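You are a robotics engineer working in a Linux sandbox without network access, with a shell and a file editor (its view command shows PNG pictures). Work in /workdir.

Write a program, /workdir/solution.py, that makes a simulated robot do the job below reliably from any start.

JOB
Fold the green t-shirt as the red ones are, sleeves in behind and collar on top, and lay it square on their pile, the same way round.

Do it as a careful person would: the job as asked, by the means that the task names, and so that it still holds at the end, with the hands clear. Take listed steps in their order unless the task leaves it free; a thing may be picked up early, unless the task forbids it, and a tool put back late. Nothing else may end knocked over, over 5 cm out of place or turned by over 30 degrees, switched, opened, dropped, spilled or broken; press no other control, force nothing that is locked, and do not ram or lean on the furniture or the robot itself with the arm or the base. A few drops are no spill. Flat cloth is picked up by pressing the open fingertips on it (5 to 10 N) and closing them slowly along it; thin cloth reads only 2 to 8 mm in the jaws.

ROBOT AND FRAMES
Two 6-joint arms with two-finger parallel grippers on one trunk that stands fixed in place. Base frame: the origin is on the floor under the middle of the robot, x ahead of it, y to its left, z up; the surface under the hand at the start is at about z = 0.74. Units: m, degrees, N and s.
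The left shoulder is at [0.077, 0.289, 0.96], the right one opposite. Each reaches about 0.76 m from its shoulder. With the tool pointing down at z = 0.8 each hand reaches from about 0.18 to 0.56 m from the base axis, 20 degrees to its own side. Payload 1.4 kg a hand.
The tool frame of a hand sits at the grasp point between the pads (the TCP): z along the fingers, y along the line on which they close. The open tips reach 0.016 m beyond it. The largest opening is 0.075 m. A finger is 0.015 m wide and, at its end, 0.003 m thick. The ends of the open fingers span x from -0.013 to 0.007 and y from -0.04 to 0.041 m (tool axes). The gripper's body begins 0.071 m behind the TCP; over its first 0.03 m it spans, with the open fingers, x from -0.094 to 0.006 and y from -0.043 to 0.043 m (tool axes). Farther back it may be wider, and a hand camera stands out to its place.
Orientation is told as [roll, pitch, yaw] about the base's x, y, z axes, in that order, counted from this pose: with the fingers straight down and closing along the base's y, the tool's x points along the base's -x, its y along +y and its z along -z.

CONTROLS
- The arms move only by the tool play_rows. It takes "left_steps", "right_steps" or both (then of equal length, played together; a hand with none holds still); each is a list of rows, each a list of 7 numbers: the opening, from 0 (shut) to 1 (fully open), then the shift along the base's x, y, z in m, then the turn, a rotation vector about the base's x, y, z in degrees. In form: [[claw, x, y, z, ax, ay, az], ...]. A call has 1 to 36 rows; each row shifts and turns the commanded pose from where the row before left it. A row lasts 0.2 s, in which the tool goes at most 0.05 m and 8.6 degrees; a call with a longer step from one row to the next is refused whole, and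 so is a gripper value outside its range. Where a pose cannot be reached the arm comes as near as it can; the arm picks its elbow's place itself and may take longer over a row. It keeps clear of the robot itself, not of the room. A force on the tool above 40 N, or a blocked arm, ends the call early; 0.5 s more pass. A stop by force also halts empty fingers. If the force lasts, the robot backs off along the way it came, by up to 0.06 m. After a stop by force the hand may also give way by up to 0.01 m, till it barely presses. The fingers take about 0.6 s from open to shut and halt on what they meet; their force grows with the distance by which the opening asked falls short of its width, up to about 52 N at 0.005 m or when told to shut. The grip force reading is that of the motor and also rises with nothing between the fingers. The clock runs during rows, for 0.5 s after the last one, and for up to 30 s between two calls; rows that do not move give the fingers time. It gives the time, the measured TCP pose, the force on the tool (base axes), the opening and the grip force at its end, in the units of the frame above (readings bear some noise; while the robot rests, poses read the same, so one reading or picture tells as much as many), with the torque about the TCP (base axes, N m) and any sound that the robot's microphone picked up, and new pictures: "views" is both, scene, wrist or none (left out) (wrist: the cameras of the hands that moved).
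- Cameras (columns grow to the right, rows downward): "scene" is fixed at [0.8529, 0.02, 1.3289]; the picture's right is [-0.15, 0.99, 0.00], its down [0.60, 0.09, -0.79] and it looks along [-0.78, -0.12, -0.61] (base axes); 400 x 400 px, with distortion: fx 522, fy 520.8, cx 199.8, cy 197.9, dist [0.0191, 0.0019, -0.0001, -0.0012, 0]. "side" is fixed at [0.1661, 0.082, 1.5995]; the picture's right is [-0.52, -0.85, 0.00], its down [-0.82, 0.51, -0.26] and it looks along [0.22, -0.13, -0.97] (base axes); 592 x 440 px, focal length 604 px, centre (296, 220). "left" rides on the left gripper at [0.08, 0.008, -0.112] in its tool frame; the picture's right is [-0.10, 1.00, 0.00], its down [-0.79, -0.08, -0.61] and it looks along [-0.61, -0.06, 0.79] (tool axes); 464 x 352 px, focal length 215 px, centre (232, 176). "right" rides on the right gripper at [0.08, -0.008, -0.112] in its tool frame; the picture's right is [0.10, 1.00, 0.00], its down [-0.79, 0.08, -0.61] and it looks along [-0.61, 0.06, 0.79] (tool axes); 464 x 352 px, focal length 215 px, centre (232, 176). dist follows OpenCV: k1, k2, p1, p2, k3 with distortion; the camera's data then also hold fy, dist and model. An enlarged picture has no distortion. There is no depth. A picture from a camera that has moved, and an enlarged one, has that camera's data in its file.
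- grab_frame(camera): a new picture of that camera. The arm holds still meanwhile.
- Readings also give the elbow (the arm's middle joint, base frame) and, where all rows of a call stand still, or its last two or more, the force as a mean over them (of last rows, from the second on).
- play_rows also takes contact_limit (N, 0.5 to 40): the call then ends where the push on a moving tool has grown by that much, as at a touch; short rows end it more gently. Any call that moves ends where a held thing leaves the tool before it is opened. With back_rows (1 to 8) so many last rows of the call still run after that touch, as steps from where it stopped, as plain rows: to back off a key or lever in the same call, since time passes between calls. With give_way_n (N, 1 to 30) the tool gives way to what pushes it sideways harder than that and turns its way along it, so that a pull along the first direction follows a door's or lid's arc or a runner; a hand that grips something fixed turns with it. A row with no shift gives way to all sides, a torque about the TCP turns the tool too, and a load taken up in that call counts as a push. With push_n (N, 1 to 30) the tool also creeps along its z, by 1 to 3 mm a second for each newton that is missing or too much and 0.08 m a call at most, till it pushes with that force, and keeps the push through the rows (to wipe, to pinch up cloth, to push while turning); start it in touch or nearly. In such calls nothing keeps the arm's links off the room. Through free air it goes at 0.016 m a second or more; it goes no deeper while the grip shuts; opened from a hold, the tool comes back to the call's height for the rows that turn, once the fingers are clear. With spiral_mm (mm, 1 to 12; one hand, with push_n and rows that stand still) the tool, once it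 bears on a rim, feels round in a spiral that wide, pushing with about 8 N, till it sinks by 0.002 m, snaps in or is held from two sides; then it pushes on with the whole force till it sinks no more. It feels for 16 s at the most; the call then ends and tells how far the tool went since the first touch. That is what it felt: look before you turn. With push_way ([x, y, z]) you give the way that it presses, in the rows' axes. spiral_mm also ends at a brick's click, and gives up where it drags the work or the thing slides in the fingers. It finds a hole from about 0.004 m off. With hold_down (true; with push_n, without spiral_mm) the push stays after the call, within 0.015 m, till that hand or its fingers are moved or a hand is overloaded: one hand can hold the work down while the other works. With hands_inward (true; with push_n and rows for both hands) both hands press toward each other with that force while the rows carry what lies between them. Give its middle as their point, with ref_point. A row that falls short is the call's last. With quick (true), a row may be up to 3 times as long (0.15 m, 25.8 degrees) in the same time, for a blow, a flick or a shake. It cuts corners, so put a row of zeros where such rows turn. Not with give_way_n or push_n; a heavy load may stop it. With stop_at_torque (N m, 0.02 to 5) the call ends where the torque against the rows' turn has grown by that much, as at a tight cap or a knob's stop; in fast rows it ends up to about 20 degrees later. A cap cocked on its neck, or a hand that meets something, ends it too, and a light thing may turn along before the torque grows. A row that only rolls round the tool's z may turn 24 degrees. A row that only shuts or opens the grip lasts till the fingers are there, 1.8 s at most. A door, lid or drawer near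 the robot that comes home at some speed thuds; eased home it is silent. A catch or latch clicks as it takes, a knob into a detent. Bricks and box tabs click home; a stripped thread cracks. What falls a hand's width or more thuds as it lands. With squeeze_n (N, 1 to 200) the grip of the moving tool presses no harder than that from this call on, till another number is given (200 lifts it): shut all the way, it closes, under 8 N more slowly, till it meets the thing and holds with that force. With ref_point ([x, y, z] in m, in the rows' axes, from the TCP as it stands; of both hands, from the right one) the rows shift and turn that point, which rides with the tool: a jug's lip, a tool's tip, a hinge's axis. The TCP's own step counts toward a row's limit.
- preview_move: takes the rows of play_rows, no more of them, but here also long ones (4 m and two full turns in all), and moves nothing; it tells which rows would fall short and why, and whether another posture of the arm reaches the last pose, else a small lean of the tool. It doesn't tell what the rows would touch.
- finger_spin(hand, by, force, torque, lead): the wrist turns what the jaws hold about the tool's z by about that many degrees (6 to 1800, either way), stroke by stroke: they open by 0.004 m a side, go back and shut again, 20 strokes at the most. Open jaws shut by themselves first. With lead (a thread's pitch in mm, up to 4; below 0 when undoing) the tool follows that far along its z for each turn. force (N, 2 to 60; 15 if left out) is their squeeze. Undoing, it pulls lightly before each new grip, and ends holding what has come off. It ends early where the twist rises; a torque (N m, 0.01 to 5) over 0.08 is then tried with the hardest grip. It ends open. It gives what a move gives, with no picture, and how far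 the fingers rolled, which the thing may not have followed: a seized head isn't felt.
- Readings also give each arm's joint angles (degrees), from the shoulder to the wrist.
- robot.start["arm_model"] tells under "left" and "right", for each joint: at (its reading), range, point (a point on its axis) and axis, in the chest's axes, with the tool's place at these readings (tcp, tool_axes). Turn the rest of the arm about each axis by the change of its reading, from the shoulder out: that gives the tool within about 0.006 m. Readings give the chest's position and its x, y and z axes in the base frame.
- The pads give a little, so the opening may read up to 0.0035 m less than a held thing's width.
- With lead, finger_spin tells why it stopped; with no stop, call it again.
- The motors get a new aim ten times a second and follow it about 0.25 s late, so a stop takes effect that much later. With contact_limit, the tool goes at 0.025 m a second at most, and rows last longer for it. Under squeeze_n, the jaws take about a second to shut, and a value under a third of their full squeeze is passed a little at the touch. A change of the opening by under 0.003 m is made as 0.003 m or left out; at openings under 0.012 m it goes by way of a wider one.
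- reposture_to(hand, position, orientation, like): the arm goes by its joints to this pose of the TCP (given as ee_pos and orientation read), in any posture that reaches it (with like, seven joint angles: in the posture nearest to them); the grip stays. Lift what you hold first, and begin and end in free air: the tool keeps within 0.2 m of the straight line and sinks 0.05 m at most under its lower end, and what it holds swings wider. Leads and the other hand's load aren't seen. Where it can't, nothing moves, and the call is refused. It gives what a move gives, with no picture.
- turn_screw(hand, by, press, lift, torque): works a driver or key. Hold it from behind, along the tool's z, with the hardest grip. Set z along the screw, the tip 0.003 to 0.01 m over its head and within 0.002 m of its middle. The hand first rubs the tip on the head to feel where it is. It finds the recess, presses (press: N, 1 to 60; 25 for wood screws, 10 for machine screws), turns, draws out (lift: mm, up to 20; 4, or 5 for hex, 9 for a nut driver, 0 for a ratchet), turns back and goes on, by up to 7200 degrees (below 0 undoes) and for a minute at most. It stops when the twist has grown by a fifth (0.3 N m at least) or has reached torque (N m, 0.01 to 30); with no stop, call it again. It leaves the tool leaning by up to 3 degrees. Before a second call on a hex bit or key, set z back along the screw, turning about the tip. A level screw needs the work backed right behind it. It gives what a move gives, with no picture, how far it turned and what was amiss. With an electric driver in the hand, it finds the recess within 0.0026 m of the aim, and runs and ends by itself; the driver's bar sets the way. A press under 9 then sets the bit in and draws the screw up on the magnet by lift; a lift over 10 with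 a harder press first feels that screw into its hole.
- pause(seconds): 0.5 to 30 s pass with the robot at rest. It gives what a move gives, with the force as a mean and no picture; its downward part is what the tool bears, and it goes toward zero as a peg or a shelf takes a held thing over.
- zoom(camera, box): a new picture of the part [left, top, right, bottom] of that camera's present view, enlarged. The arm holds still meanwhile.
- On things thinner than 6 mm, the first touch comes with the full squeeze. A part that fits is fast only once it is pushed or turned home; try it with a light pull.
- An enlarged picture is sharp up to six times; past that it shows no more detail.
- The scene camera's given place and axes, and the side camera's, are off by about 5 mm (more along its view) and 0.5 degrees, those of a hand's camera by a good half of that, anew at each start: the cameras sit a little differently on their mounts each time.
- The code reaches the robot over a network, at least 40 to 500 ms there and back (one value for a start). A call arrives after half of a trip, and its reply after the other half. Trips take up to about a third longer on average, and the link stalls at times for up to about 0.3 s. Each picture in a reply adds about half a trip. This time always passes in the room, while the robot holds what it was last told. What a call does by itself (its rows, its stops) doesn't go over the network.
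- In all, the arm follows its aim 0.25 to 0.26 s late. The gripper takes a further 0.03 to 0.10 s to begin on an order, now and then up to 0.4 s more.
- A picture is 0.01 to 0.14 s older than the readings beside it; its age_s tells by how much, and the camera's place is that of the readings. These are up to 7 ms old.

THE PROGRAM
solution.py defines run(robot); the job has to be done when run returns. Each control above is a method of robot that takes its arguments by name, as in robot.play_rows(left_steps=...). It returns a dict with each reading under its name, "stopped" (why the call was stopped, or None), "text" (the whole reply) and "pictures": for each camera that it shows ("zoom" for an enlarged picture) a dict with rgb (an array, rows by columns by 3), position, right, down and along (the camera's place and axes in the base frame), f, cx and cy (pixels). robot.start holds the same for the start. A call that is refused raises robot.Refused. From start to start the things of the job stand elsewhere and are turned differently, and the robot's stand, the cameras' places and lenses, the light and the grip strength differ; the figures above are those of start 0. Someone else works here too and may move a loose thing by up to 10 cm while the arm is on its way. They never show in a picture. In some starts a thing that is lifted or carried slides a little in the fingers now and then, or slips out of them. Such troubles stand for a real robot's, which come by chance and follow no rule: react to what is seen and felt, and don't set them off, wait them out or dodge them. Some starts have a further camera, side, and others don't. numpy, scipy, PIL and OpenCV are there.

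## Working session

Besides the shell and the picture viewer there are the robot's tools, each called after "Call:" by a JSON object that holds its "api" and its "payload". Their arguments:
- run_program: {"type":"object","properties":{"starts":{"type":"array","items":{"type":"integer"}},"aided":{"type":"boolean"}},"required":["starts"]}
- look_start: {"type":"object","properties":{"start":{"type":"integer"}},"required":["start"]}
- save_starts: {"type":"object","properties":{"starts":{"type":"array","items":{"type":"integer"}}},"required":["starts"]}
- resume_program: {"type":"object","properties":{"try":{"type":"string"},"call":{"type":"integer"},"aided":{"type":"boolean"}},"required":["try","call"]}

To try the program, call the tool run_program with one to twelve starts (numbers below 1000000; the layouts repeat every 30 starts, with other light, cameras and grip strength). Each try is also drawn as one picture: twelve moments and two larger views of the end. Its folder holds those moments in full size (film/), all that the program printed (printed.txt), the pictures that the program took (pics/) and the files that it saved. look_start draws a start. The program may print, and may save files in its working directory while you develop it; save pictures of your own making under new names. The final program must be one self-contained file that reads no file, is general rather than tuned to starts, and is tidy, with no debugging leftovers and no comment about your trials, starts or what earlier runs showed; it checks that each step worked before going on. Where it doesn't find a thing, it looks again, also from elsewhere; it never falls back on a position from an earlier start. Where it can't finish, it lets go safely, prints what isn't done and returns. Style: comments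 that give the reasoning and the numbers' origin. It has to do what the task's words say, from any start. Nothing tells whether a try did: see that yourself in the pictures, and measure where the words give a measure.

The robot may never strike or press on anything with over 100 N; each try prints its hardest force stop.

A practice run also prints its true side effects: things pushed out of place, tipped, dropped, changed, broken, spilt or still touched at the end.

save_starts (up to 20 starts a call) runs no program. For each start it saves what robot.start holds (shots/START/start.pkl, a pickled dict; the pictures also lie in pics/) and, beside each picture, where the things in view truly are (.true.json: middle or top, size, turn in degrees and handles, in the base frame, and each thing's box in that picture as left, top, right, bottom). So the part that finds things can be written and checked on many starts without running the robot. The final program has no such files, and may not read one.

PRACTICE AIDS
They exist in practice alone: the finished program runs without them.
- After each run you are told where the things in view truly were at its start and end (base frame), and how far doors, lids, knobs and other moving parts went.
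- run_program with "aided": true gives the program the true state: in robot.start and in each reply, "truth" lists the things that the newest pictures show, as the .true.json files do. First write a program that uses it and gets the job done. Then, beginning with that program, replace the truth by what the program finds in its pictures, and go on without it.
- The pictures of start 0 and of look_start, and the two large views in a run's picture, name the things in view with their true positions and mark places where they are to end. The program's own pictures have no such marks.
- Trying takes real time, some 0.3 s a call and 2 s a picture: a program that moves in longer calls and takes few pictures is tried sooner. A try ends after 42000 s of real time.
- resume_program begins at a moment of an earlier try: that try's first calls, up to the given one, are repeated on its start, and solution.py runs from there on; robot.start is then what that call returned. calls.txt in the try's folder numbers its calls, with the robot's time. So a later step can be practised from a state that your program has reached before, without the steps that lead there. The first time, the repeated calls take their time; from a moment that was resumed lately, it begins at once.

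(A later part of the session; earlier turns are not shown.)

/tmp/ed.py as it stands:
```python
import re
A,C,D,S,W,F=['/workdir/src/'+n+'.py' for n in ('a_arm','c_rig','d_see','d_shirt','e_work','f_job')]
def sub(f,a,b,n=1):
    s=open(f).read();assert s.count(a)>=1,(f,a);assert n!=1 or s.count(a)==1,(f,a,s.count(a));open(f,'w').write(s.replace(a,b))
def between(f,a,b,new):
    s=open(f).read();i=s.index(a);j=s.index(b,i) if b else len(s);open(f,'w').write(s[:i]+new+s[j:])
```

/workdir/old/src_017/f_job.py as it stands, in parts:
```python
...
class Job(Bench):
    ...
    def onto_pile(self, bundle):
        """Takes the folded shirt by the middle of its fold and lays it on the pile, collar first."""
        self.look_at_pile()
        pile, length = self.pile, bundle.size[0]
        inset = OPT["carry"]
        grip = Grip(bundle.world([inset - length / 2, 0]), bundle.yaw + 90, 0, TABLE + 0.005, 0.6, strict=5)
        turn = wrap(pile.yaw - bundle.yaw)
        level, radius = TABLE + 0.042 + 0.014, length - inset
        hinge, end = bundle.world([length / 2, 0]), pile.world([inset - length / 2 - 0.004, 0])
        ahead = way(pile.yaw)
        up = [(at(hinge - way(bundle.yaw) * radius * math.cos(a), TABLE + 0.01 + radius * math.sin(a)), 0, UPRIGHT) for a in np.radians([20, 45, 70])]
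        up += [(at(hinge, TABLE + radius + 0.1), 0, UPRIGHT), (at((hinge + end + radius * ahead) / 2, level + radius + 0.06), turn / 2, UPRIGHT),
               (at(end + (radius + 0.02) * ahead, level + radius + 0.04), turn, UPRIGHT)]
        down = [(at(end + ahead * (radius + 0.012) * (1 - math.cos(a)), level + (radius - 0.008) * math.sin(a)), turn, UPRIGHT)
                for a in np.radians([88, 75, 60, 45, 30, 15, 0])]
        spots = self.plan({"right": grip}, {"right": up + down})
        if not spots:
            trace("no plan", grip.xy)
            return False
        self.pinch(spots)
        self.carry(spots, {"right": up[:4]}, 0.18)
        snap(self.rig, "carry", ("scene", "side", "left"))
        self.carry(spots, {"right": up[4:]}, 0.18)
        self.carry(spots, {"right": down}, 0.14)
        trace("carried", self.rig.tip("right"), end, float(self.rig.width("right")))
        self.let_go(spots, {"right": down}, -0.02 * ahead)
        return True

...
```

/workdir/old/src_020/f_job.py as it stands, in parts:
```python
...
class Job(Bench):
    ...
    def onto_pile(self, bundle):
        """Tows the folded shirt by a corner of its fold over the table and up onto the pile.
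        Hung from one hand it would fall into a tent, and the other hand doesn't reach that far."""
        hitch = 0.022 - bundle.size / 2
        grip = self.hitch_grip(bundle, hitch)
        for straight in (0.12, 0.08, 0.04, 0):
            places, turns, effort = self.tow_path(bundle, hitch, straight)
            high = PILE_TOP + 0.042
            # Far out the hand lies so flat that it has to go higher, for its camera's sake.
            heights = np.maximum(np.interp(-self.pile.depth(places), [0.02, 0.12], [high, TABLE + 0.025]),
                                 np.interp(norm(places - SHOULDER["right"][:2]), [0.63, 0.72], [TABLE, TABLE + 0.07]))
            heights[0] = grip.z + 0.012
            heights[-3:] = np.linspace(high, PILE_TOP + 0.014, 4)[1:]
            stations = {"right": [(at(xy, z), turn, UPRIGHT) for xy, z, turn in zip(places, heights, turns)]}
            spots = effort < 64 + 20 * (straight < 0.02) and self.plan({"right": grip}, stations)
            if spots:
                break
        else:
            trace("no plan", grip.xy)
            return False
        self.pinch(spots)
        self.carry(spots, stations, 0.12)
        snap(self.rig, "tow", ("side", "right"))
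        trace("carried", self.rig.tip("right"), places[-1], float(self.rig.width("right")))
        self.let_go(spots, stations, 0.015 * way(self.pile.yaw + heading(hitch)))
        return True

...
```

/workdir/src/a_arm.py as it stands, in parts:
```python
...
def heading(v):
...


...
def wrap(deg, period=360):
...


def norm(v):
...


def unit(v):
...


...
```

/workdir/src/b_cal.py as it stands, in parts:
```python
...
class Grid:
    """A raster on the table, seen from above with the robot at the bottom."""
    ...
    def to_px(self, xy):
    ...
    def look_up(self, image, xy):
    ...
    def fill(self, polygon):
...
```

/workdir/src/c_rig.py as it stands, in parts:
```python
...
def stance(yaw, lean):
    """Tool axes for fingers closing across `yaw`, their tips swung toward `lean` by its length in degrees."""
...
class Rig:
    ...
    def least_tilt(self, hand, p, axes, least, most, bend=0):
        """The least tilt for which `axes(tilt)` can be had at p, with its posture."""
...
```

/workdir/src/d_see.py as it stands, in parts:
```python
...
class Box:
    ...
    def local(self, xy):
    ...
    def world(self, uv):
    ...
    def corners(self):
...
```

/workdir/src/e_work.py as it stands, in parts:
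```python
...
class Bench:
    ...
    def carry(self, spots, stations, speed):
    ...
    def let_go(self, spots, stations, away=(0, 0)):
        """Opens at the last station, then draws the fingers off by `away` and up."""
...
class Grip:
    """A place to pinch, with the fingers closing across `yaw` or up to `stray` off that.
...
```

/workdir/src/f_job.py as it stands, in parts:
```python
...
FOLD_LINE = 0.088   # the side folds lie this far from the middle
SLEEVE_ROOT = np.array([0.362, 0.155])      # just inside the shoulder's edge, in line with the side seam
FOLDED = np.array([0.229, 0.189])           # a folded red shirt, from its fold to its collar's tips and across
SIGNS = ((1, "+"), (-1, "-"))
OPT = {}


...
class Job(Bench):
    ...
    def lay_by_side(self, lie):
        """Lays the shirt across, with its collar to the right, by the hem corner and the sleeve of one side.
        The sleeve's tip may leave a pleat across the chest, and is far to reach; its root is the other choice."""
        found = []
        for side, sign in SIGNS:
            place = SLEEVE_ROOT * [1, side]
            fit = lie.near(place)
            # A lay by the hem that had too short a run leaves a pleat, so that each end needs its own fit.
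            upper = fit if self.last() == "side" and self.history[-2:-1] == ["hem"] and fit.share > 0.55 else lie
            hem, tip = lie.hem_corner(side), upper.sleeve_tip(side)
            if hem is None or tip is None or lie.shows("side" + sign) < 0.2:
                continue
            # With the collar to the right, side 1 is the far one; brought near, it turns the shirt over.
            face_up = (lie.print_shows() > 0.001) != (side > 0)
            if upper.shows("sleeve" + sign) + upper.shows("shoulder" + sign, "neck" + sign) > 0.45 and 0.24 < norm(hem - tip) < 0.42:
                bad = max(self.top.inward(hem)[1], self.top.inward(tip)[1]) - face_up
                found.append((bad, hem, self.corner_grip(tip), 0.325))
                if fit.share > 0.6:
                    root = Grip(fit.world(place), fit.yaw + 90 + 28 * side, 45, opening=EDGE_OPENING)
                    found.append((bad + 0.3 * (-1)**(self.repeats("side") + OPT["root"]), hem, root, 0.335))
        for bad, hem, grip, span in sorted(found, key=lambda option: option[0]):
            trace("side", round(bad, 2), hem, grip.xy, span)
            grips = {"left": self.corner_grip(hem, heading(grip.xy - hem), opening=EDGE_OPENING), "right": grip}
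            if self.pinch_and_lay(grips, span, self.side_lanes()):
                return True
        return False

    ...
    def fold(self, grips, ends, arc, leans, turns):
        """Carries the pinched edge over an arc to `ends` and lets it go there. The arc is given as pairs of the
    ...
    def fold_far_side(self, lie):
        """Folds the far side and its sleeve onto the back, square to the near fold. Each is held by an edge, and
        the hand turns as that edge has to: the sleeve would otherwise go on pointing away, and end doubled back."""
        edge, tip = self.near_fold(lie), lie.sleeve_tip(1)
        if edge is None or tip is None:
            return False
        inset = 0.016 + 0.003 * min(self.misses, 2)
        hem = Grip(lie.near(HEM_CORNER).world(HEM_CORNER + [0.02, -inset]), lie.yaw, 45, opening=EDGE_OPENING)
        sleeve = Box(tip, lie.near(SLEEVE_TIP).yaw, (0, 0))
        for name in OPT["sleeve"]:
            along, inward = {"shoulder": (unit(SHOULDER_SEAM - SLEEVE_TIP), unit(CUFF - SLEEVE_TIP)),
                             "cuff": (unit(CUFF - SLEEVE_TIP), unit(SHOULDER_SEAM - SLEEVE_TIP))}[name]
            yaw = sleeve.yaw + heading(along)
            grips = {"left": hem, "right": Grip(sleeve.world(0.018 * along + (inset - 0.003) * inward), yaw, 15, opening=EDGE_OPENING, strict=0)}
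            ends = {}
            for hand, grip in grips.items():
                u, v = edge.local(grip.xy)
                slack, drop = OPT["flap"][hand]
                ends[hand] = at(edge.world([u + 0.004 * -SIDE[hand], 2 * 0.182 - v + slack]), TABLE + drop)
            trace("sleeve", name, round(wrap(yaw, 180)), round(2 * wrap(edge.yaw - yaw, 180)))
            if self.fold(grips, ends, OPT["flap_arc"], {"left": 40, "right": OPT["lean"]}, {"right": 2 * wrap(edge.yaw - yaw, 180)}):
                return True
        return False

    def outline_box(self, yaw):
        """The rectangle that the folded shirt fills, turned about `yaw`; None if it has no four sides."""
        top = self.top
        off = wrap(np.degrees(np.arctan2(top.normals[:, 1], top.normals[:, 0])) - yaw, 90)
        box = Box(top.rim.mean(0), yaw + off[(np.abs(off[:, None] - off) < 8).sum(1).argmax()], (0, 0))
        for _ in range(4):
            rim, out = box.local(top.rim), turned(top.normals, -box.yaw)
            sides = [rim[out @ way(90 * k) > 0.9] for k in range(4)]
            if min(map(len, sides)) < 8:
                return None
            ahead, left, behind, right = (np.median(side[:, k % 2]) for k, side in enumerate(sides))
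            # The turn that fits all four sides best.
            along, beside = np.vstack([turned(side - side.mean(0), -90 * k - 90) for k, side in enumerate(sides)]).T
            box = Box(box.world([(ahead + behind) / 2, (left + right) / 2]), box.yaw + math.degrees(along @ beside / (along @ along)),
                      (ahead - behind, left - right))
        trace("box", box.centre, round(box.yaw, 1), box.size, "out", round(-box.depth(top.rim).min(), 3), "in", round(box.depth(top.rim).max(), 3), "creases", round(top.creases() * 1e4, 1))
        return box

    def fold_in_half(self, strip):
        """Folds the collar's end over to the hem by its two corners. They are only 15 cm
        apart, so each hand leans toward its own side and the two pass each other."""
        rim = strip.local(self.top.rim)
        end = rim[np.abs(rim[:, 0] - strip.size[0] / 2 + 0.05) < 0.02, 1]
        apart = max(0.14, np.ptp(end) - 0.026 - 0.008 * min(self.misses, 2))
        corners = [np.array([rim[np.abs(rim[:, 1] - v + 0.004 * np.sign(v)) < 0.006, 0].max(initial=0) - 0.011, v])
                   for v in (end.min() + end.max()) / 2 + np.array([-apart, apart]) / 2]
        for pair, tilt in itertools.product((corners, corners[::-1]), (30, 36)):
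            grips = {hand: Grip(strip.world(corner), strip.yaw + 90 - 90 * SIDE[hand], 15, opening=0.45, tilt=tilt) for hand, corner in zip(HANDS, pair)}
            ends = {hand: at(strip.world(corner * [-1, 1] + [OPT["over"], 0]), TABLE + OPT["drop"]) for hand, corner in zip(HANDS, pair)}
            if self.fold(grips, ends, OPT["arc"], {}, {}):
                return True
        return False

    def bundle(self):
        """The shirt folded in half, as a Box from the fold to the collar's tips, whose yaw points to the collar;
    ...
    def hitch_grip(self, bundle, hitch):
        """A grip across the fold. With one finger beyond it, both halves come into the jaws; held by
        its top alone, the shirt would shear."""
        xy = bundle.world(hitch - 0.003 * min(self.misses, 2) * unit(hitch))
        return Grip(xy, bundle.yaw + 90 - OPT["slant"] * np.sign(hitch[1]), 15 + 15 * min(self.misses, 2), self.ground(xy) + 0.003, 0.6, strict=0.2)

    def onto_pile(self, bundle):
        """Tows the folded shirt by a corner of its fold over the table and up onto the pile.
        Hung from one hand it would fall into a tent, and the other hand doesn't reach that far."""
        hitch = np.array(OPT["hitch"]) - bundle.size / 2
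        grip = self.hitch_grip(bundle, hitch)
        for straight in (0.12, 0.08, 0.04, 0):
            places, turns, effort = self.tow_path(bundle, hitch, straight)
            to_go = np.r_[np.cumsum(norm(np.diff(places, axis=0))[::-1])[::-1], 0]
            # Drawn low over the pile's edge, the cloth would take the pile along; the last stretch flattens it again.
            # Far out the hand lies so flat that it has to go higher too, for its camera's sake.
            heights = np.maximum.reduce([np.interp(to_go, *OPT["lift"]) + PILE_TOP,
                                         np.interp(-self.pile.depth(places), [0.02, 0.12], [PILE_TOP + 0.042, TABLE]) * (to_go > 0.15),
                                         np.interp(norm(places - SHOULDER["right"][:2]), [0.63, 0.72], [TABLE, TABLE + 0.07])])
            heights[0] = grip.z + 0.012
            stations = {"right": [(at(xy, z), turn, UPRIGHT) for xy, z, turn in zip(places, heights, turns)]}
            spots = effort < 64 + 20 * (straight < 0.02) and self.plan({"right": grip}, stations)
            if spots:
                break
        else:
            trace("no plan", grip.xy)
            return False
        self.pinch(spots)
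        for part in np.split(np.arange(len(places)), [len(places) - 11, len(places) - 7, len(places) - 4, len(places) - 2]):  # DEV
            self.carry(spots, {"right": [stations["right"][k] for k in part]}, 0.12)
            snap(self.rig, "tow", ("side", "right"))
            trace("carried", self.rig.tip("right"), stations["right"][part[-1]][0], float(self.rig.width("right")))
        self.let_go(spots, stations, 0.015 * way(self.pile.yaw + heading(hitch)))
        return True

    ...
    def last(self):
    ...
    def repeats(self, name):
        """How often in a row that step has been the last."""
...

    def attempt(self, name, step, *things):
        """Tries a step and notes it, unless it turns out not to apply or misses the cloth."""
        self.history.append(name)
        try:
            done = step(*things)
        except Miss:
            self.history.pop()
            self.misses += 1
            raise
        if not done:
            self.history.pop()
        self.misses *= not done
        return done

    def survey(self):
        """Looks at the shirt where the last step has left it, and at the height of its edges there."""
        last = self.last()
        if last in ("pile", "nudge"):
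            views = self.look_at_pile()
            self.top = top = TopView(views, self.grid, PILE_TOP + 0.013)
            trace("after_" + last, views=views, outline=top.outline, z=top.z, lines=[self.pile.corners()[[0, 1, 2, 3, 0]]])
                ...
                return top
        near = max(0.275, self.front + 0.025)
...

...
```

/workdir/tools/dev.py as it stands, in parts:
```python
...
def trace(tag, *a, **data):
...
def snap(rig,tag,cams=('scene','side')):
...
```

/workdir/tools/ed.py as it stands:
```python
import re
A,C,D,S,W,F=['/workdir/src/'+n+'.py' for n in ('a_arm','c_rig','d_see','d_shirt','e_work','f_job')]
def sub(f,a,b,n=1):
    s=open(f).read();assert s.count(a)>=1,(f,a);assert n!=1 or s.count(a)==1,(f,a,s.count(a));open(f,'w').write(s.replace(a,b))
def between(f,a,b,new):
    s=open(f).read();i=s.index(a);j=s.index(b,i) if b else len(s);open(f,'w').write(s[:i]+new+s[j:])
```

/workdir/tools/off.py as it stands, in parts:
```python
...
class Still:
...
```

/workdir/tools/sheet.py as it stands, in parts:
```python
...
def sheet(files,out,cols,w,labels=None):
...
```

View /workdir/v/a.png

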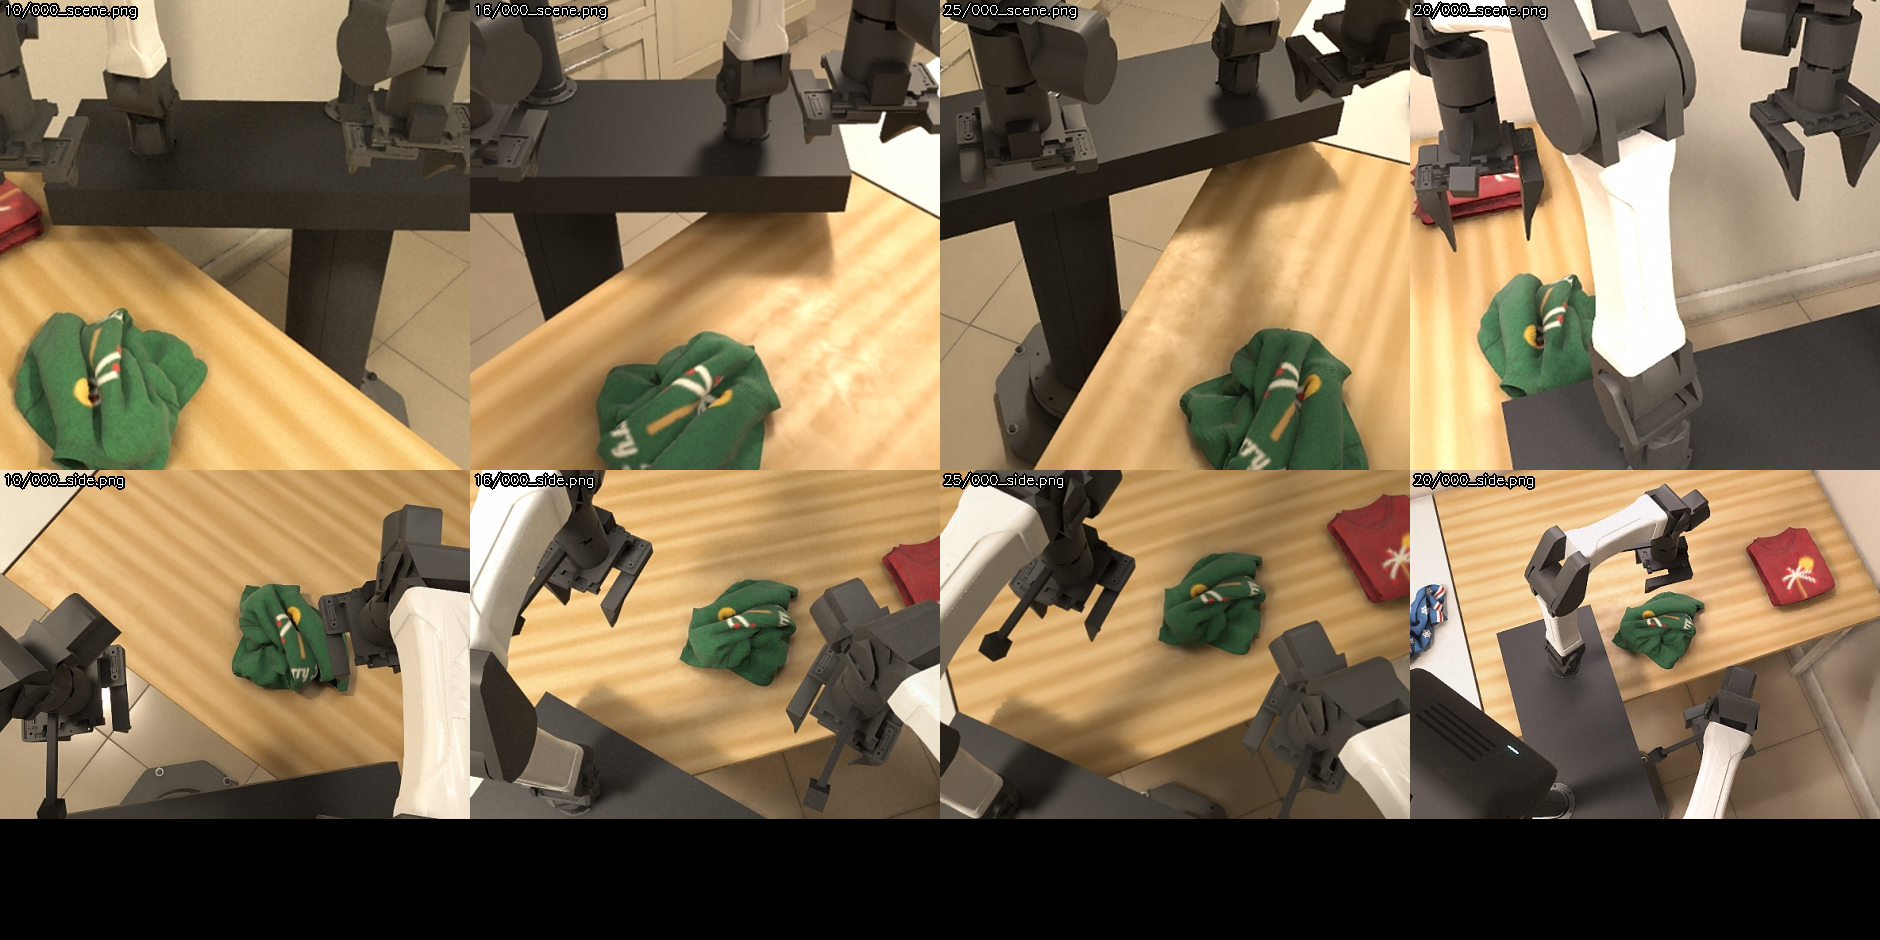

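```bash
cd /workdir; for s in 48 49 56 1 5 34 39 47 38 27 33; do echo "== $s"; grep -E '# (lies|nudge|fault)' runs/021_start$s/log.txt | sed 's/np.float64//g; s/   # //' | cut -c1-170; done; python3 tools/shear.py 021 2>/dev/null | cut -c1-220
```

```text
== 48
lies [ 0.009 -0.005] -2.8 [0.216 0.178] askew 0.014 out 0.005 fill 1.01 chest [-0.057 -0.009] creases 4.1
fault None
== 49
lies [ 0.004 -0.021] -8.2 [0.222 0.184] askew 0.038 out 0.006 fill 1.0 chest [-0.056 -0.017] creases 0.0
fault isn't square on the pile
nudge [-0.096  0.077] [-0.025 -0.   ] expect [-0.013 -0.013] -3.0
lies [-0.012 -0.004] -1.2 [0.226 0.178] askew 0.014 out 0.002 fill 1.0 chest [-0.058 -0.006] creases 4.5
fault None
== 56
lies [ 0.018 -0.024] -12.7 [0.217 0.185] askew 0.05 out 0.004 fill 0.99 chest [-0.061 -0.013] creases 0.0
fault isn't square on the pile
nudge [-0.086  0.08 ] [-0.041  0.004] expect [-0.009 -0.008] -3.7
lies [ 0.003 -0.003] -2.9 [0.225 0.188] askew 0.009 out 0.006 fill 1.02 chest [-0.066 -0.004] creases 5.6
fault None
== 1
lies [ 0.014 -0.025] -11.1 [0.213 0.174] askew 0.047 out 0.007 fill 0.99 chest [-0.06 -0.02] creases 4.8
fault isn't square on the pile
nudge [-0.092  0.072] [-0.037  0.004] expect [-0.013 -0.011] -3.8
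lies [-0.01  -0.009] -2.5 [0.221 0.178] askew 0.014 out 0.004 fill 1.01 chest [-0.064 -0.015] creases 6.8
fault None
== 5
lies [ 0.003 -0.005] -5.5 [0.216 0.184] askew 0.016 out 0.004 fill 1.02 chest [-0.058 -0.015] creases 5.1
fault None
nudge [-0.096  0.072] [-0.012 -0.008] expect [-0.003 -0.006] -1.0
lies [-0.002 -0.003] -2.4 [0.219 0.184] askew 0.007 out 0.004 fill 1.02 chest [-0.06  -0.013] creases 3.3
fault None
== 34
lies [ 0.012 -0.024] -12.0 [0.218 0.176] askew 0.048 out 0.009 fill 0.99 chest [-0.064 -0.016] creases 0.2
fault isn't square on the pile
nudge [-0.094  0.073] [-0.037 -0.   ] expect [-0.013 -0.011] -4.1
lies [-0.008 -0.003] -2.0 [0.228 0.172] askew 0.011 out 0.006 fill 1.02 chest [-0.072 -0.01 ] creases 2.0
fault None
== 39
lies [ 0.011 -0.014] -5.9 [0.206 0.178] askew 0.025 out 0.003 fill 1.0 chest [-0.041 -0.007] creases 0.7
fault isn't of the pile's size
nudge [-0.081  0.077] [-0.02   0.004] expect [-0.004 -0.005] -2.2
lies [ 0.001 -0.005] -1.8 [0.208 0.182] askew 0.008 out 0.008 fill 1.02 chest [-0.043  0.001] creases 0.0
fault None
== 47
lies [ 0.015 -0.029] -10.0 [0.215 0.18 ] askew 0.049 out 0.006 fill 0.97 chest [-0.059 -0.018] creases 0.2
fault isn't square on the pile
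nudge [-0.095  0.07 ] [-0.033  0.008] expect [-0.011 -0.013] -4.9
lies [ 0.002 -0.014] -8.4 [0.228 0.176] askew 0.032 out 0.012 fill 1.02 chest [-0.067 -0.012] creases 4.9
fault isn't square on the pile
nudge [-0.102  0.068] [-0.02  -0.008] expect [-0.01  -0.013] -2.4
lies [-0.008 -0.011] -3.2 [0.23  0.177] askew 0.018 out 0.017 fill 1.04 chest [-0.071 -0.014] creases 6.6
fault sticks out
== 38
lies [ 0.009 -0.013] -7.4 [0.209 0.182] askew 0.027 out 0.005 fill 1.01 chest [-0.05  -0.014] creases 0.0
fault isn't square on the pile
nudge [-0.093  0.071] [-0.02  -0.004] expect [-0.005 -0.009] -2.2
lies [-0.001 -0.006] -2.7 [0.213 0.181] askew 0.011 out 0.002 fill 1.02 chest [-0.052 -0.012] creases 0.0
fault None
== 27
lies [ 0.021 -0.023] -11.7 [0.206 0.16 ] askew 0.046 out 0.013 fill 1.01 chest [-0.06  -0.003] creases 6.7
fault isn't of the pile's size
nudge [-0.081  0.068] [-0.041  0.004] expect [-0.009 -0.008] -3.2
lies [ 0.003 -0.014] -4.0 [0.214 0.171] askew 0.022 out 0.004 fill 1.02 chest [-0.062  0.012] creases 14.3
fault isn't square on the pile
nudge [-0.085  0.074] [-0.012  0.004] expect [-0.007 -0.008] -2.4
lies [-0.005 -0.01 ] -3.8 [0.215 0.181] askew 0.017 out 0.006 fill 1.02 chest [-0.065  0.019] creases 17.2
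fault has its collar off the middle
== 33
lies [ 0.008 -0.032] -12.3 [0.226 0.167] askew 0.058 out 0.006 fill 0.95 chest [-0.081 -0.024] creases 10.4
fault isn't square on the pile
nudge [-0.098  0.068] [-0.033  0.004] expect [-0.016 -0.019] -6.2
1  | half foldyaw -3.4 hem [20.3 -0. ] neck [9.8 -0.3] slv [-5. -4.] | pile foldyaw -11.8 hem [20.9 -1. ] neck [17.6 -0.9] slv [-6. -5.] | nudg foldyaw -2.0 hem [20.8 -1. ] neck [17.1 -0.4] slv [-6. -5.]
27 | half foldyaw  1.2 hem [19.9 -2.6] neck [8. 0.8] slv [2. -6.] | pile foldyaw -13.0 hem [21.3 -3.1] neck [11.6 1.7] slv [2. -4.] | nudg foldyaw -0.3 hem [21.5 -5.3] neck [12.1 1.8] slv [1. -5.]
32 
33 | half foldyaw  0.3 hem [20.8 -2.2] neck [11. -2.3] slv [-1. -7.] | pile foldyaw -18.9 hem [20.9 2.3] neck [13.6 0.4] slv [-0. -5.] | nudg foldyaw -5.5 hem [22.7 -2.8] neck [13.4 0.5] slv [-1. -5.]
34 | half foldyaw -3.3 hem [20.2 -1.4] neck [17. -0.6] slv [-2. -5.] | pile foldyaw -9.3 hem [21.6 -0.9] neck [16.8 -1.1] slv [-3. -6.] | nudg foldyaw  0.3 hem [21.6 -1.1] neck [16.4 -0.5] slv [-3. -6.]
38 | half foldyaw  2.6 hem [19.9 -0.9] neck [11.7 -0.6] slv [5. -5.] | pile foldyaw -11.1 hem [20.3 0.1] neck [17.8 0.5] slv [6. -5.] | nudg foldyaw -5.9 hem [20.7 -0.3] neck [17.6 1.3] slv [5. -5.]
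39 | half foldyaw -1.3 hem [19.3 -1.8] neck [8.3 0.7] slv [-0. -5.] | pile foldyaw -4.7 hem [20.2 -2.1] neck [19.5 -0. ] slv [-0. -6.] | nudg foldyaw  4.4 hem [19.5 -3.7] neck [18.8 -0.7] slv [-2. -6.]
47 | half foldyaw  2.3 hem [21. -0.6] neck [9.7 0.6] slv [3. -6.] | pile foldyaw -16.4 hem [20.6 2.3] neck [16.8 1.6] slv [4. -5.] | nudg foldyaw -6.9 hem [22.2 -1.1] neck [16.4 1.5] slv [2. -6.]
48 | half foldyaw  0.3 hem [19.4 -0.5] neck [9.7 0.1] slv [-3. -5.] | pile foldyaw -5.4 hem [20.9 -0.2] neck [17.8 -0.7] slv [-3. -5.]
49 | half foldyaw  1.2 hem [19.8 -1.9] neck [9.6 -1. ] slv [-3. -5.] | pile foldyaw -5.9 hem [20.6 -2.2] neck [16.8 -1.5] slv [-3. -6.] | nudg foldyaw  1.4 hem [20.6 -2.2] neck [16.6 -1. ] slv [-3. -5.]
5  | half foldyaw -2.5 hem [20.2 -0.2] neck [9.3 -0. ] slv [4. -3.] | pile foldyaw -7.5 hem [20.7 -0.1] neck [17.2 -0.5] slv [4. -3.] | nudg foldyaw -3.1 hem [21.4 -0.5] neck [17.3 0.3] slv [4. -3.]
56 | half foldyaw  1.2 hem [20. -2.4] neck [7.2 1.3] slv [-6. -6.] | pile foldyaw -14.0 hem [22.2 -1.4] neck [17.9 1.1] slv [-5. -6.] | nudg foldyaw -0.0 hem [21.6 -3.4] neck [17.1 0.7] slv [-6. -6.]
```

```bash
cd /workdir; for d in runs/020_* runs/021_*; do n=$(grep -c '^   R' $d/log.txt); echo -n "$(basename $d):$n "; done; echo; grep -h -B1 '^   R' runs/021_start33/log.txt | cut -c1-120 | tail -12; cat src/d_shirt.py; cat tools/seq.py
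```

```text
020_start32:0 020_start36:0 020_start37:0 020_start41:0 020_start44:0 020_start48:0 020_start49:0 020_start52:0 020_start53:0 020_start56:0 020_start58:0 020_start59:0 021_start1:2 021_start27:2 021_start32:2 021_start33:5 021_start34:2 021_start38:2 021_start39:2 021_start47:2 021_start48:2 021_start49:2 021_start5:2 021_start56:2 
--
2 [1.9|3] reposture_to
   R low [0.42, -0.427] -91.0
--
   T {'own_corners': [[0.676, -0.413, 0.746], [0.658, -0.508, 0.756], [0.508, -0.416, 0.794], [0.527, -0.458, 0.82]], 'n
   R top [0.409, -0.431] -88.0
--
   T {'own_corners': [[0.604, -0.432, 0.746], [0.576, -0.511, 0.761], [0.43, -0.408, 0.8], [0.44, -0.457, 0.83]], 'neck'
   R top [0.409, -0.431] -87.0
--
   T {'own_corners': [[0.555, -0.43, 0.752], [0.545, -0.51, 0.777], [0.38, -0.429, 0.788], [0.389, -0.481, 0.814]], 'nec
   R top [0.408, -0.431] -87.0


# ---------------------------------------------------------------- the shirt's shape
# The flat shirt, as measured in top views: u runs from the hem to the collar, v to the side.

HEM_CORNER = np.array([0, 0.152])
ARMPIT = np.array([0.252, 0.155])
CUFF = np.array([0.25, 0.198])
SLEEVE_TIP = np.array([0.335, 0.236])
SHOULDER_SEAM = np.array([0.392, 0.13])
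COLLAR_TIP = np.array([0.428, 0.048])
NECK = np.array([0.412, 0])
PRINT = np.array([0.25, 0])
HALF_OUTLINE = [("hem", np.zeros(2)), ("side", HEM_CORNER), ("sleeve", ARMPIT), ("sleeve", CUFF), ("sleeve", SLEEVE_TIP),
                ("shoulder", SHOULDER_SEAM), ("neck", COLLAR_TIP), (None, NECK)]
FLAT = np.array([p for _, p in HALF_OUTLINE] + [p * [1, -1] for _, p in HALF_OUTLINE[-2:0:-1]])


def flat_rim():
    """Points 1 cm apart round the flat shirt, their outward normals and what they belong to."""
    points, normals, parts = [], [], []
    for side in (1, -1):
        for (part, a), (_, b) in zip(HALF_OUTLINE, HALF_OUTLINE[1:]):
            count = round(norm(b - a) / 0.01)
            points += [(a + (b - a) * (k + 0.5) / count) * [1, side] for k in range(count)]
            normals += [turned(unit(b - a), 90) * [1, side]] * count
            parts += [part + "+-"[side < 0]] * count
    return np.array(points), np.array(normals), np.array(parts)


RIM, RIM_NORMALS, RIM_PARTS = flat_rim()


class Lie(Box):
    """A way in which the flat shirt may lie, fitted to as much of an outline as it explains.
    With `about`, a place on the shirt, only the rim near that place counts."""

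    def __init__(self, centre, yaw, top, about=None):
        super().__init__(centre, yaw, (0, 0))
        self.top = top
        heed = np.ones(len(RIM)) if about is None else np.exp(-(norm(RIM - about) / 0.13)**2)
        for slack in (0.028, 0.021, 0.017, 0.014, 0.014, 0.014):
            rim, out = self.world(RIM), turned(RIM_NORMALS, self.yaw)
            apart = norm(rim[:, None] - top.rim) + 0.04 * (1 - out @ top.normals.T)
            self.fits = np.exp(-(apart.min(1) / slack)**2)
            pivot = heed @ rim / heed.sum()
            slopes = np.c_[out, (turned(rim - pivot, 90) * out).sum(1)]
            misses = ((top.rim[apart.argmin(1)] - rim) * out).sum(1)
            step = np.linalg.solve(slopes.T @ (slopes * (heed * self.fits)[:, None]) + np.diag([0.3, 0.3, 0.01]),
                                   slopes.T @ (misses * heed * self.fits))
            self.centre = pivot + step[:2] + turned(self.centre - pivot, math.degrees(step[2]))
            self.yaw = wrap(self.yaw + math.degrees(step[2]))
        self.share = heed @ self.fits / heed.sum()
        # The length of rim that is found, less a charge for cloth outside the shirt's shape.
        beyond = (top.shirt & (top.grid.fill(self.world(FLAT)) == 0)).sum() * top.grid.step**2
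        self.merit = 0.01 * self.fits.sum() - 12 * beyond

    def near(self, place):
        """The fit round one place. A pleat across the chest brings the two ends up to 9 cm closer."""
        slides = np.array([0, 0.03, 0.06, 0.09]) * np.sign(PRINT[0] - place[0])
        return max((Lie(self.world([slide, 0]), self.yaw, self.top, place) for slide in slides), key=lambda fit: fit.share)

    def shows(self, *parts):
        """How much of these parts' rim is found in the outline, from 0 to 1."""
        return self.fits[np.isin(RIM_PARTS, parts)].mean()

    def corner(self, place, outward, within):
        """The outline's outermost point near a corner of the shirt, or None."""
        rim = self.local(self.top.rim)
        near = np.flatnonzero(norm(rim - place) < within)
        return self.top.rim[near[(rim[near] @ outward).argmax()]] if len(near) else None

    def hem_corner(self, side):
        return self.corner(HEM_CORNER * [1, side], [-1, 0.6 * side], 0.09)

    def sleeve_tip(self, side):
        return self.corner(SLEEVE_TIP * [1, side], [0.5, side], 0.1)

    def print_shows(self):
        """The area of print on the chest."""
        return (np.abs(self.local(self.top.grid.xy[self.top.printed]) - PRINT) < 0.11).all(1).sum() * self.top.grid.step**2


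def find_lies(top):
    """The likely ways in which the shirt lies, best first. Each pair of a rim point and an
    outline point that face the same way votes for a place; the best are then refined."""
    points, normals = top.rim, top.normals
    corner, found = points.mean(0) - 0.6, []
    for yaw in range(0, 360, 6):
        i, j = np.nonzero(turned(RIM_NORMALS, yaw) @ normals.T > 0.94)
        cells = ((points[j] - turned(RIM[i], yaw) - corner) / 0.008).astype(int).clip(0, 149)
        votes = np.bincount(cells[:, 0] * 150 + cells[:, 1], minlength=150**2).reshape(150, 150)
        votes = cv2.GaussianBlur(votes.astype(np.float32), (0, 0), 1)
        found.append((votes.max(), corner + 0.008 * (np.array(divmod(votes.argmax(), 150)) + 0.5), yaw))
    peaks = [fit for k, fit in enumerate(found) if fit[0] >= max(found[k - 1][0], found[(k + 1) % 60][0])]
    lies = [Lie(centre, yaw, top) for _, centre, yaw in sorted(peaks, key=lambda fit: -fit[0])[:10]]
    return sorted(lies, key=lambda lie: -lie.merit)
# one line per try: the sequence of looks, troubles and missing plans
import sys,glob,re
for d in sorted(glob.glob(f'/workdir/runs/{sys.argv[1]}_start*'),key=lambda d:int(d.split('start')[-1])):
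    o=[];n=0
    for l in open(d+'/log.txt'):
        m=re.match(r'(\d+) \[',l)
        if m:
            n=m[1]
            if 'STOPPED' in l: o.append('STOP@'+n)
            elif '|!!' in l: o.append('!!@'+n)
        m=re.match(r"\s+# (after_\w+|end|TROUBLE.*|MISS.*|no plan|lie \S+)",l)
        if m: o.append(m[1].replace('after_','').replace('lie ','m')+('@'+n if m[1].startswith('after') else ''))
        if l.startswith('Traceback'): o.append('EXC')
    print(d.split('start')[-1],' '.join(o))
```

```bash
cd /workdir; for r in 020 021; do for d in runs/${r}_start*; do echo -n "$(basename $d): "; grep -E '^   # (side|lie|turn_over\?) ' $d/log.txt | awk '{ if ($2=="side") printf "S%s ", $NF; else if ($2=="lie") printf "m%s ", $3; else printf "T? " }' | cut -c1-170; echo; done; done | grep -v '^$'
```

```text
020_start32: m0.28 m0.55 m0.56 m0.59 m0.66 m0.85 m0.76 m0.5 m0.75 S0.325 S0.335 m0.64 m0.67 m0.66 
020_start36: m0.3 m0.65 m1.21 S0.335 m1.28 T? m0.88 
020_start37: m0.27 m0.52 m1.37 S0.325 m1.18 T? m0.9 m0.35 m0.53 S0.325 m0.79 m0.96 S0.325 m1.28 T? m0.88 
020_start41: m0.28 m0.63 m1.03 S0.335 m1.23 T? m0.9 m0.35 
020_start44: m0.3 m0.7 m1.22 S0.325 m1.22 T? m0.89 
020_start48: m0.28 m0.33 m0.85 m1.14 S0.335 S0.325 S0.335 m1.31 S0.325 m1.22 T? m0.88 
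020_start49: m0.28 m0.74 m1.25 S0.325 m1.32 T? m0.88 m0.35 m0.35 m0.49 S0.325 m0.63 T? m0.86 
020_start52: m0.29 m0.68 m1.15 S0.335 m1.26 T? m0.91 
020_start53: m0.27 m0.7 m1.34 S0.325 m1.34 T? m0.87 m0.36 m0.48 m0.52 S0.325 S0.335 m0.43 
020_start56: m0.3 m0.7 m1.3 S0.335 m1.37 T? m0.9 m0.36 m0.53 S0.335 m0.85 S0.325 
020_start58: m0.28 m0.74 m1.34 S0.325 m1.28 T? m0.91 
020_start59: m0.31 m0.41 S0.325 m0.66 S0.325 m0.81 S0.335 m0.9 T? m0.87 m0.35 m0.34 m0.42 
021_start1: m0.29 m0.59 m1.42 S0.325 m1.23 T? m0.83 
021_start27: m0.27 m0.61 m1.0 S0.325 m1.18 T? m0.74 
021_start32: m0.27 m0.77 S0.325 m0.76 S0.325 m0.79 S0.335 m0.58 m0.79 S0.335 m1.0 T? m0.53 T? S0.325 m0.87 T? S0.325 m0.83 S0.335 m0.85 S0.335 m0.9 T? m0.59 T? m0.9 T? m0.83 m0.51 
021_start33: m0.27 m0.62 m1.17 S0.325 m0.3 m0.85 S0.325 m0.81 T? m0.82 m0.34 
021_start34: m0.29 m0.63 m1.29 S0.325 m1.34 T? m0.87 
021_start38: m0.28 m0.58 m0.93 S0.325 m1.25 T? m0.85 
021_start39: m0.27 m0.67 m1.26 S0.325 m1.16 T? m0.87 
021_start47: m0.27 m0.75 m1.23 S0.325 m1.03 T? m0.84 
021_start48: m0.28 m0.38 m1.02 S0.325 S0.335 m0.84 T? m0.88 
021_start49: m0.27 m0.63 m1.27 S0.325 m1.21 T? m0.87 
021_start5: m0.28 m0.62 m1.25 S0.325 m1.29 T? m0.85 
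021_start56: m0.3 m0.72 m1.38 S0.325 m1.03 T? m0.77 
```

```bash
cd /workdir; cat > /tmp/p2.py <<'E'
exec(open('/workdir/tools/ed.py').read())
sub(F,'''OPT = {}
''','''HITCH = np.array([0.012, 0.02])             # the folded shirt is drawn this far inside a corner of its fold
# Arcs for folding: the way gone and the height, as shares of the whole way. A side comes
# down early and is drawn flat; the collar's end stays up, or it would drag the rest along.
FLAP_ARC = [(0.07, 0.2), (0.2, 0.34), (0.38, 0.4), (0.58, 0.32), (0.76, 0.16), (0.9, 0.04), (1, 0)]
HALF_ARC = [((1 - math.cos(a)) / 2, 0.225 * math.sin(a)) for a in np.radians([30, 60, 90, 120, 150, 180])]
''')
sub(F,'''self.last() == "side" and self.history[-2:-1] == ["hem"] and''','''self.last() == "hem" and''')
sub(F,'''(-1)**(self.repeats("side") + OPT["root"])''','''(-1)**self.repeats("side")''')
between(F,'''        for name in OPT["sleeve"]:''','''    def outline_box(''','''        cuff, shoulder = unit(CUFF - SLEEVE_TIP), unit(SHOULDER_SEAM - SLEEVE_TIP)
        for along, inward in ((cuff, shoulder), (shoulder, cuff)):
            yaw = sleeve.yaw + heading(along)
            grips = {"left": hem, "right": Grip(sleeve.world(0.018 * along + (inset - 0.003) * inward), yaw, 15, opening=EDGE_OPENING, strict=0)}
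            ends = {}
            for hand, slack, height in (("left", 0.005, 0.015), ("right", 0.012, 0.025)):
                # Each ends at its mirror image in the fold, a little short so as not to drag the shirt, and taut along it.
                u, v = edge.local(grips[hand].xy)
                ends[hand] = at(edge.world([u - 0.004 * SIDE[hand], 2 * STRIP_WIDTH - v + slack]), TABLE + height)
            trace("sleeve", along is cuff, round(wrap(yaw, 180)), round(2 * wrap(edge.yaw - yaw, 180)))
            if self.fold(grips, ends, FLAP_ARC, {"left": 40}, {"right": 2 * wrap(edge.yaw - yaw, 180)}):
                return True
        return False

''')
sub(F,'''SLEEVE_ROOT = ''','''STRIP_WIDTH = 0.182 # between the two side folds, with their rounded edges
SLEEVE_ROOT = ''')
sub(F,'''            ends = {hand: at(strip.world(corner * [-1, 1] + [OPT["over"], 0]), TABLE + OPT["drop"]) for hand, corner in zip(HANDS, pair)}
            if self.fold(grips, ends, OPT["arc"], {}, {}):''','''            # The hands can't turn over with the cloth, which so runs on ahead of them in a bend that takes up 9 cm.
            ends = {hand: at(strip.world(corner * [-1, 1] + [0.09, 0]), TABLE + 0.045) for hand, corner in zip(HANDS, pair)}
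            if self.fold(grips, ends, HALF_ARC, {}, {}):''')
sub(F,'''bundle.yaw + 90 - OPT["slant"] * np.sign(hitch[1]),''','''bundle.yaw + 90,''')
sub(F,'''np.array(OPT["hitch"]) - bundle.size / 2''','''HITCH - bundle.size / 2''')
sub(F,'''OPT["hitch"]''','''HITCH''')
sub(F,'''np.interp(to_go, *OPT["lift"]) + PILE_TOP''','''np.interp(to_go, [0, 0.03, 0.12, 0.2, 0.3, 0.4], [0.014, 0.02, 0.06, 0.06, 0.03, -0.017]) + PILE_TOP''')
between(F,'''        for part in np.split(np.arange(len(places))''','''        self.let_go(spots, stations, 0.015''','''        self.carry(spots, stations, 0.12)
        snap(self.rig, "tow", ("side", "right"))
''')
between(F,'''    def attempt(self''','''    def survey(''','''    def attempt(self, name, step, *things):
        """Tries a step. It is noted unless it has left the shirt as it was: if it doesn't apply or misses the cloth."""
        done = True
        try:
            done = step(*things)
        except Miss:
            done = False
            self.misses += 1
            raise
        finally:
            if done:
                self.history.append(name)
                self.misses = 0
        return done

''')
E
python3 /tmp/p2.py; grep -n 'OPT\|self.last()\|history' src/*.py; cat /tmp/t6.py
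```

```text
src/f_job.py:84:        self.history = []
src/f_job.py:138:        top, last = self.top, self.last()
src/f_job.py:144:        elif self.history:
src/f_job.py:204:            upper = fit if self.last() == "hem" and fit.share > 0.55 else lie
src/f_job.py:361:        box = self.outline_box(self.pile.yaw if top.z > PILE_TOP else 90 if self.last() == "half" else
src/f_job.py:490:        return self.history[-1] if self.history else "start"
src/f_job.py:494:        return len(list(itertools.takewhile(name.__eq__, reversed(self.history))))
src/f_job.py:507:                self.history.append(name)
src/f_job.py:513:        last = self.last()
src/f_job.py:531:        last, top = self.last(), self.survey()
exec(open('/workdir/tools/off.py').read())
import time
def synth(px,py):
    J=Job.__new__(Job);J.rig=rig=Rig(Still());J.pile=Box((px,py),0,(.22,.18));J.table=Box((px+.185,py+.35),0,(.79,1.12))
    rig.walls=[(np.array([0,py-.21]),np.array([0,1.])),(np.array([px+.58,0]),np.array([-1.,0]))];J.lay_out();return J
OPT.update(lead=0.065)
if __name__=='__main__':
  for px,py in [(.36,-.68),(.36,-.63),(.36,-.48),(.41,-.73),(.41,-.68),(.41,-.43),(.46,-.73),(.46,-.58),(.51,-.73)]:
    J=synth(px,py);lane=J.hem_lanes()[0];out=f'{px} {py} mid {J.middle:.2f} E {lane.centre} psi {lane.yaw:.0f}'
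    x=max(.27,J.front)+.27
    for T in (-8,0,8):
        c=[np.array([x,J.middle])+turned([0,s*.135],T) for s in (1,-1)]
        sp,ln=J.plan_lay({'left':Grip(c[0],-135),'right':Grip(c[1],135)},.275,J.hem_lanes())
        out+=f' hem:{"%.2f"%ln.run if sp else "NO"}'
    for T in (0,6,13):
        b=Box(lane.world([-.015,0]),lane.yaw,(0,0))
        hem=b.world([.011,-.141]);tip=hem+turned([.31,-.045],lane.yaw+T)
        sp,ln=J.plan_lay({'left':Grip(hem,lane.yaw+45),'right':Grip(tip,lane.yaw+110)},.325,J.side_lanes())
        out+=f' side{hem if T==0 else ""}:{"%.2f/%d"%(ln.run,sum(s.cost for s in sp.values())) if sp else "NO"}'
    print(out)
```

```bash
cd /workdir; cat tools/off.py | head -40; cat > /tmp/t43.py <<'E'
exec(open('/workdir/tools/off.py').read())
LAY={'10':((0.126,-0.595),-45,(0.39,-0.32)),'16':((0.725,-0.08),45,(0.45,0.225)),'25':((0.80,-0.15),45,(0.54,0.12)),'20':((0.731,0.41),90,(0.32,0.36))}
rig=Rig(Still())
g=Grid((0.4,0),(0.7,1.0),0.02);tilt={}
for h in HANDS:
    T=np.full(g.shape,200.)
    for i in range(g.shape[0]):
        for j in range(g.shape[1]):
            xy=g.xy[i,j].astype(float);out=heading(xy-SHOULDER[h][:2])
            if norm(xy-SHOULDER[h][:2])>0.82: continue
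            t,_=rig.least_tilt(h,at(xy,TABLE+0.03),lambda t:stance(out,t*way(out)),0,40)
            if t is None:
                t,_=rig.least_tilt(h,at(xy,TABLE+0.11),lambda t:stance(out,t*way(out)),40,110);t=None if t is None else 100
            if t is not None: T[i,j]=t
    tilt[h]=T
ims=[]
for k,(c,yaw,heap) in LAY.items():
    G=Grid((0.4,0),(0.7,1.0),0.0025);pile=Box(c,yaw,(0.229,0.189));table=Box(pile.world([0.185,0.35]),yaw,(0.8,1.12))
    im=np.full(G.shape+(3,),90,np.uint8);im[G.fill(table.corners())>0]=(170,170,170)
    for h,ch in (('left',0),('right',1)):
        T=g.look_up(tilt[h],G.xy);im[...,ch]=np.clip(im[...,ch]+np.where(T<=40,80,np.where(T<150,30,0)),0,255)
    P=lambda p:np.round(G.to_px(p)).astype(np.int32)
    cv2.polylines(im,[P(pile.corners())],True,(0,0,255),2);cv2.circle(im,tuple(P(pile.world([.1,0])).tolist()),5,(0,0,255),2)
    cv2.polylines(im,[P(table.corners())],True,(0,0,0),1);cv2.circle(im,tuple(P(np.array(heap)).tolist()),40,(0,100,0),2)
    cv2.polylines(im,[P(np.array([[.175,.45],[.175,-.45],[-.1,-.45],[-.1,.45]]))],True,(0,0,0),2)
    for x in np.arange(-.2,1.1,.1):
        for y in np.arange(-.9,1,.1): cv2.circle(im,tuple(P(np.array([x,y])).tolist()),1,(0,0,0),-1)
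    ims.append(im)
sheet(ims,'v/a.png',2,800,list(LAY))
E
python3 /tmp/t43.py
```

```text
# offline Job from a run folder (no robot): job(folder), job.load_top(trace)
exec(open('/workdir/tools/tops.py').read().split("if __name__")[0])
class Still:
    def __init__(s):
        s.start={'pictures':{h:{'position':np.zeros(3)} for h in HANDS}}
        for h in HANDS: s.start[h+'_joint angles']=np.insert(PARKED,2,0);s.start[h+'_gripper_width']=0
def job(folder):
    d=load(glob.glob(folder+'/tr_*_room.pkl')[0])
    J=Job.__new__(Job);J.rig=rig=Rig(Still());rig.calibration.x=d['x'];rig.shift={h:rig.calibration.shift(h) for h in HANDS}
    J.table,J.pile=d['table'],d['pile']
    for k in range(4):
        normal = way(J.table.yaw + 90 * k);point = J.table.centre - normal * J.table.size[k % 2] / 2
        if min((SHOULDER[hand][:2] - point) @ normal for hand in HANDS) > 0.2: rig.walls.append((point, normal))
    J.grid=Grid((0.45, 0), (0.42, 0.75), 0.003);J.room_views=d['views'];J.lay_out()
    return J
def load_top(J,f):
    d=load(f);J.top=TopView(d['views'],J.grid,d.get('z',TABLE+0.003));return J.top
```

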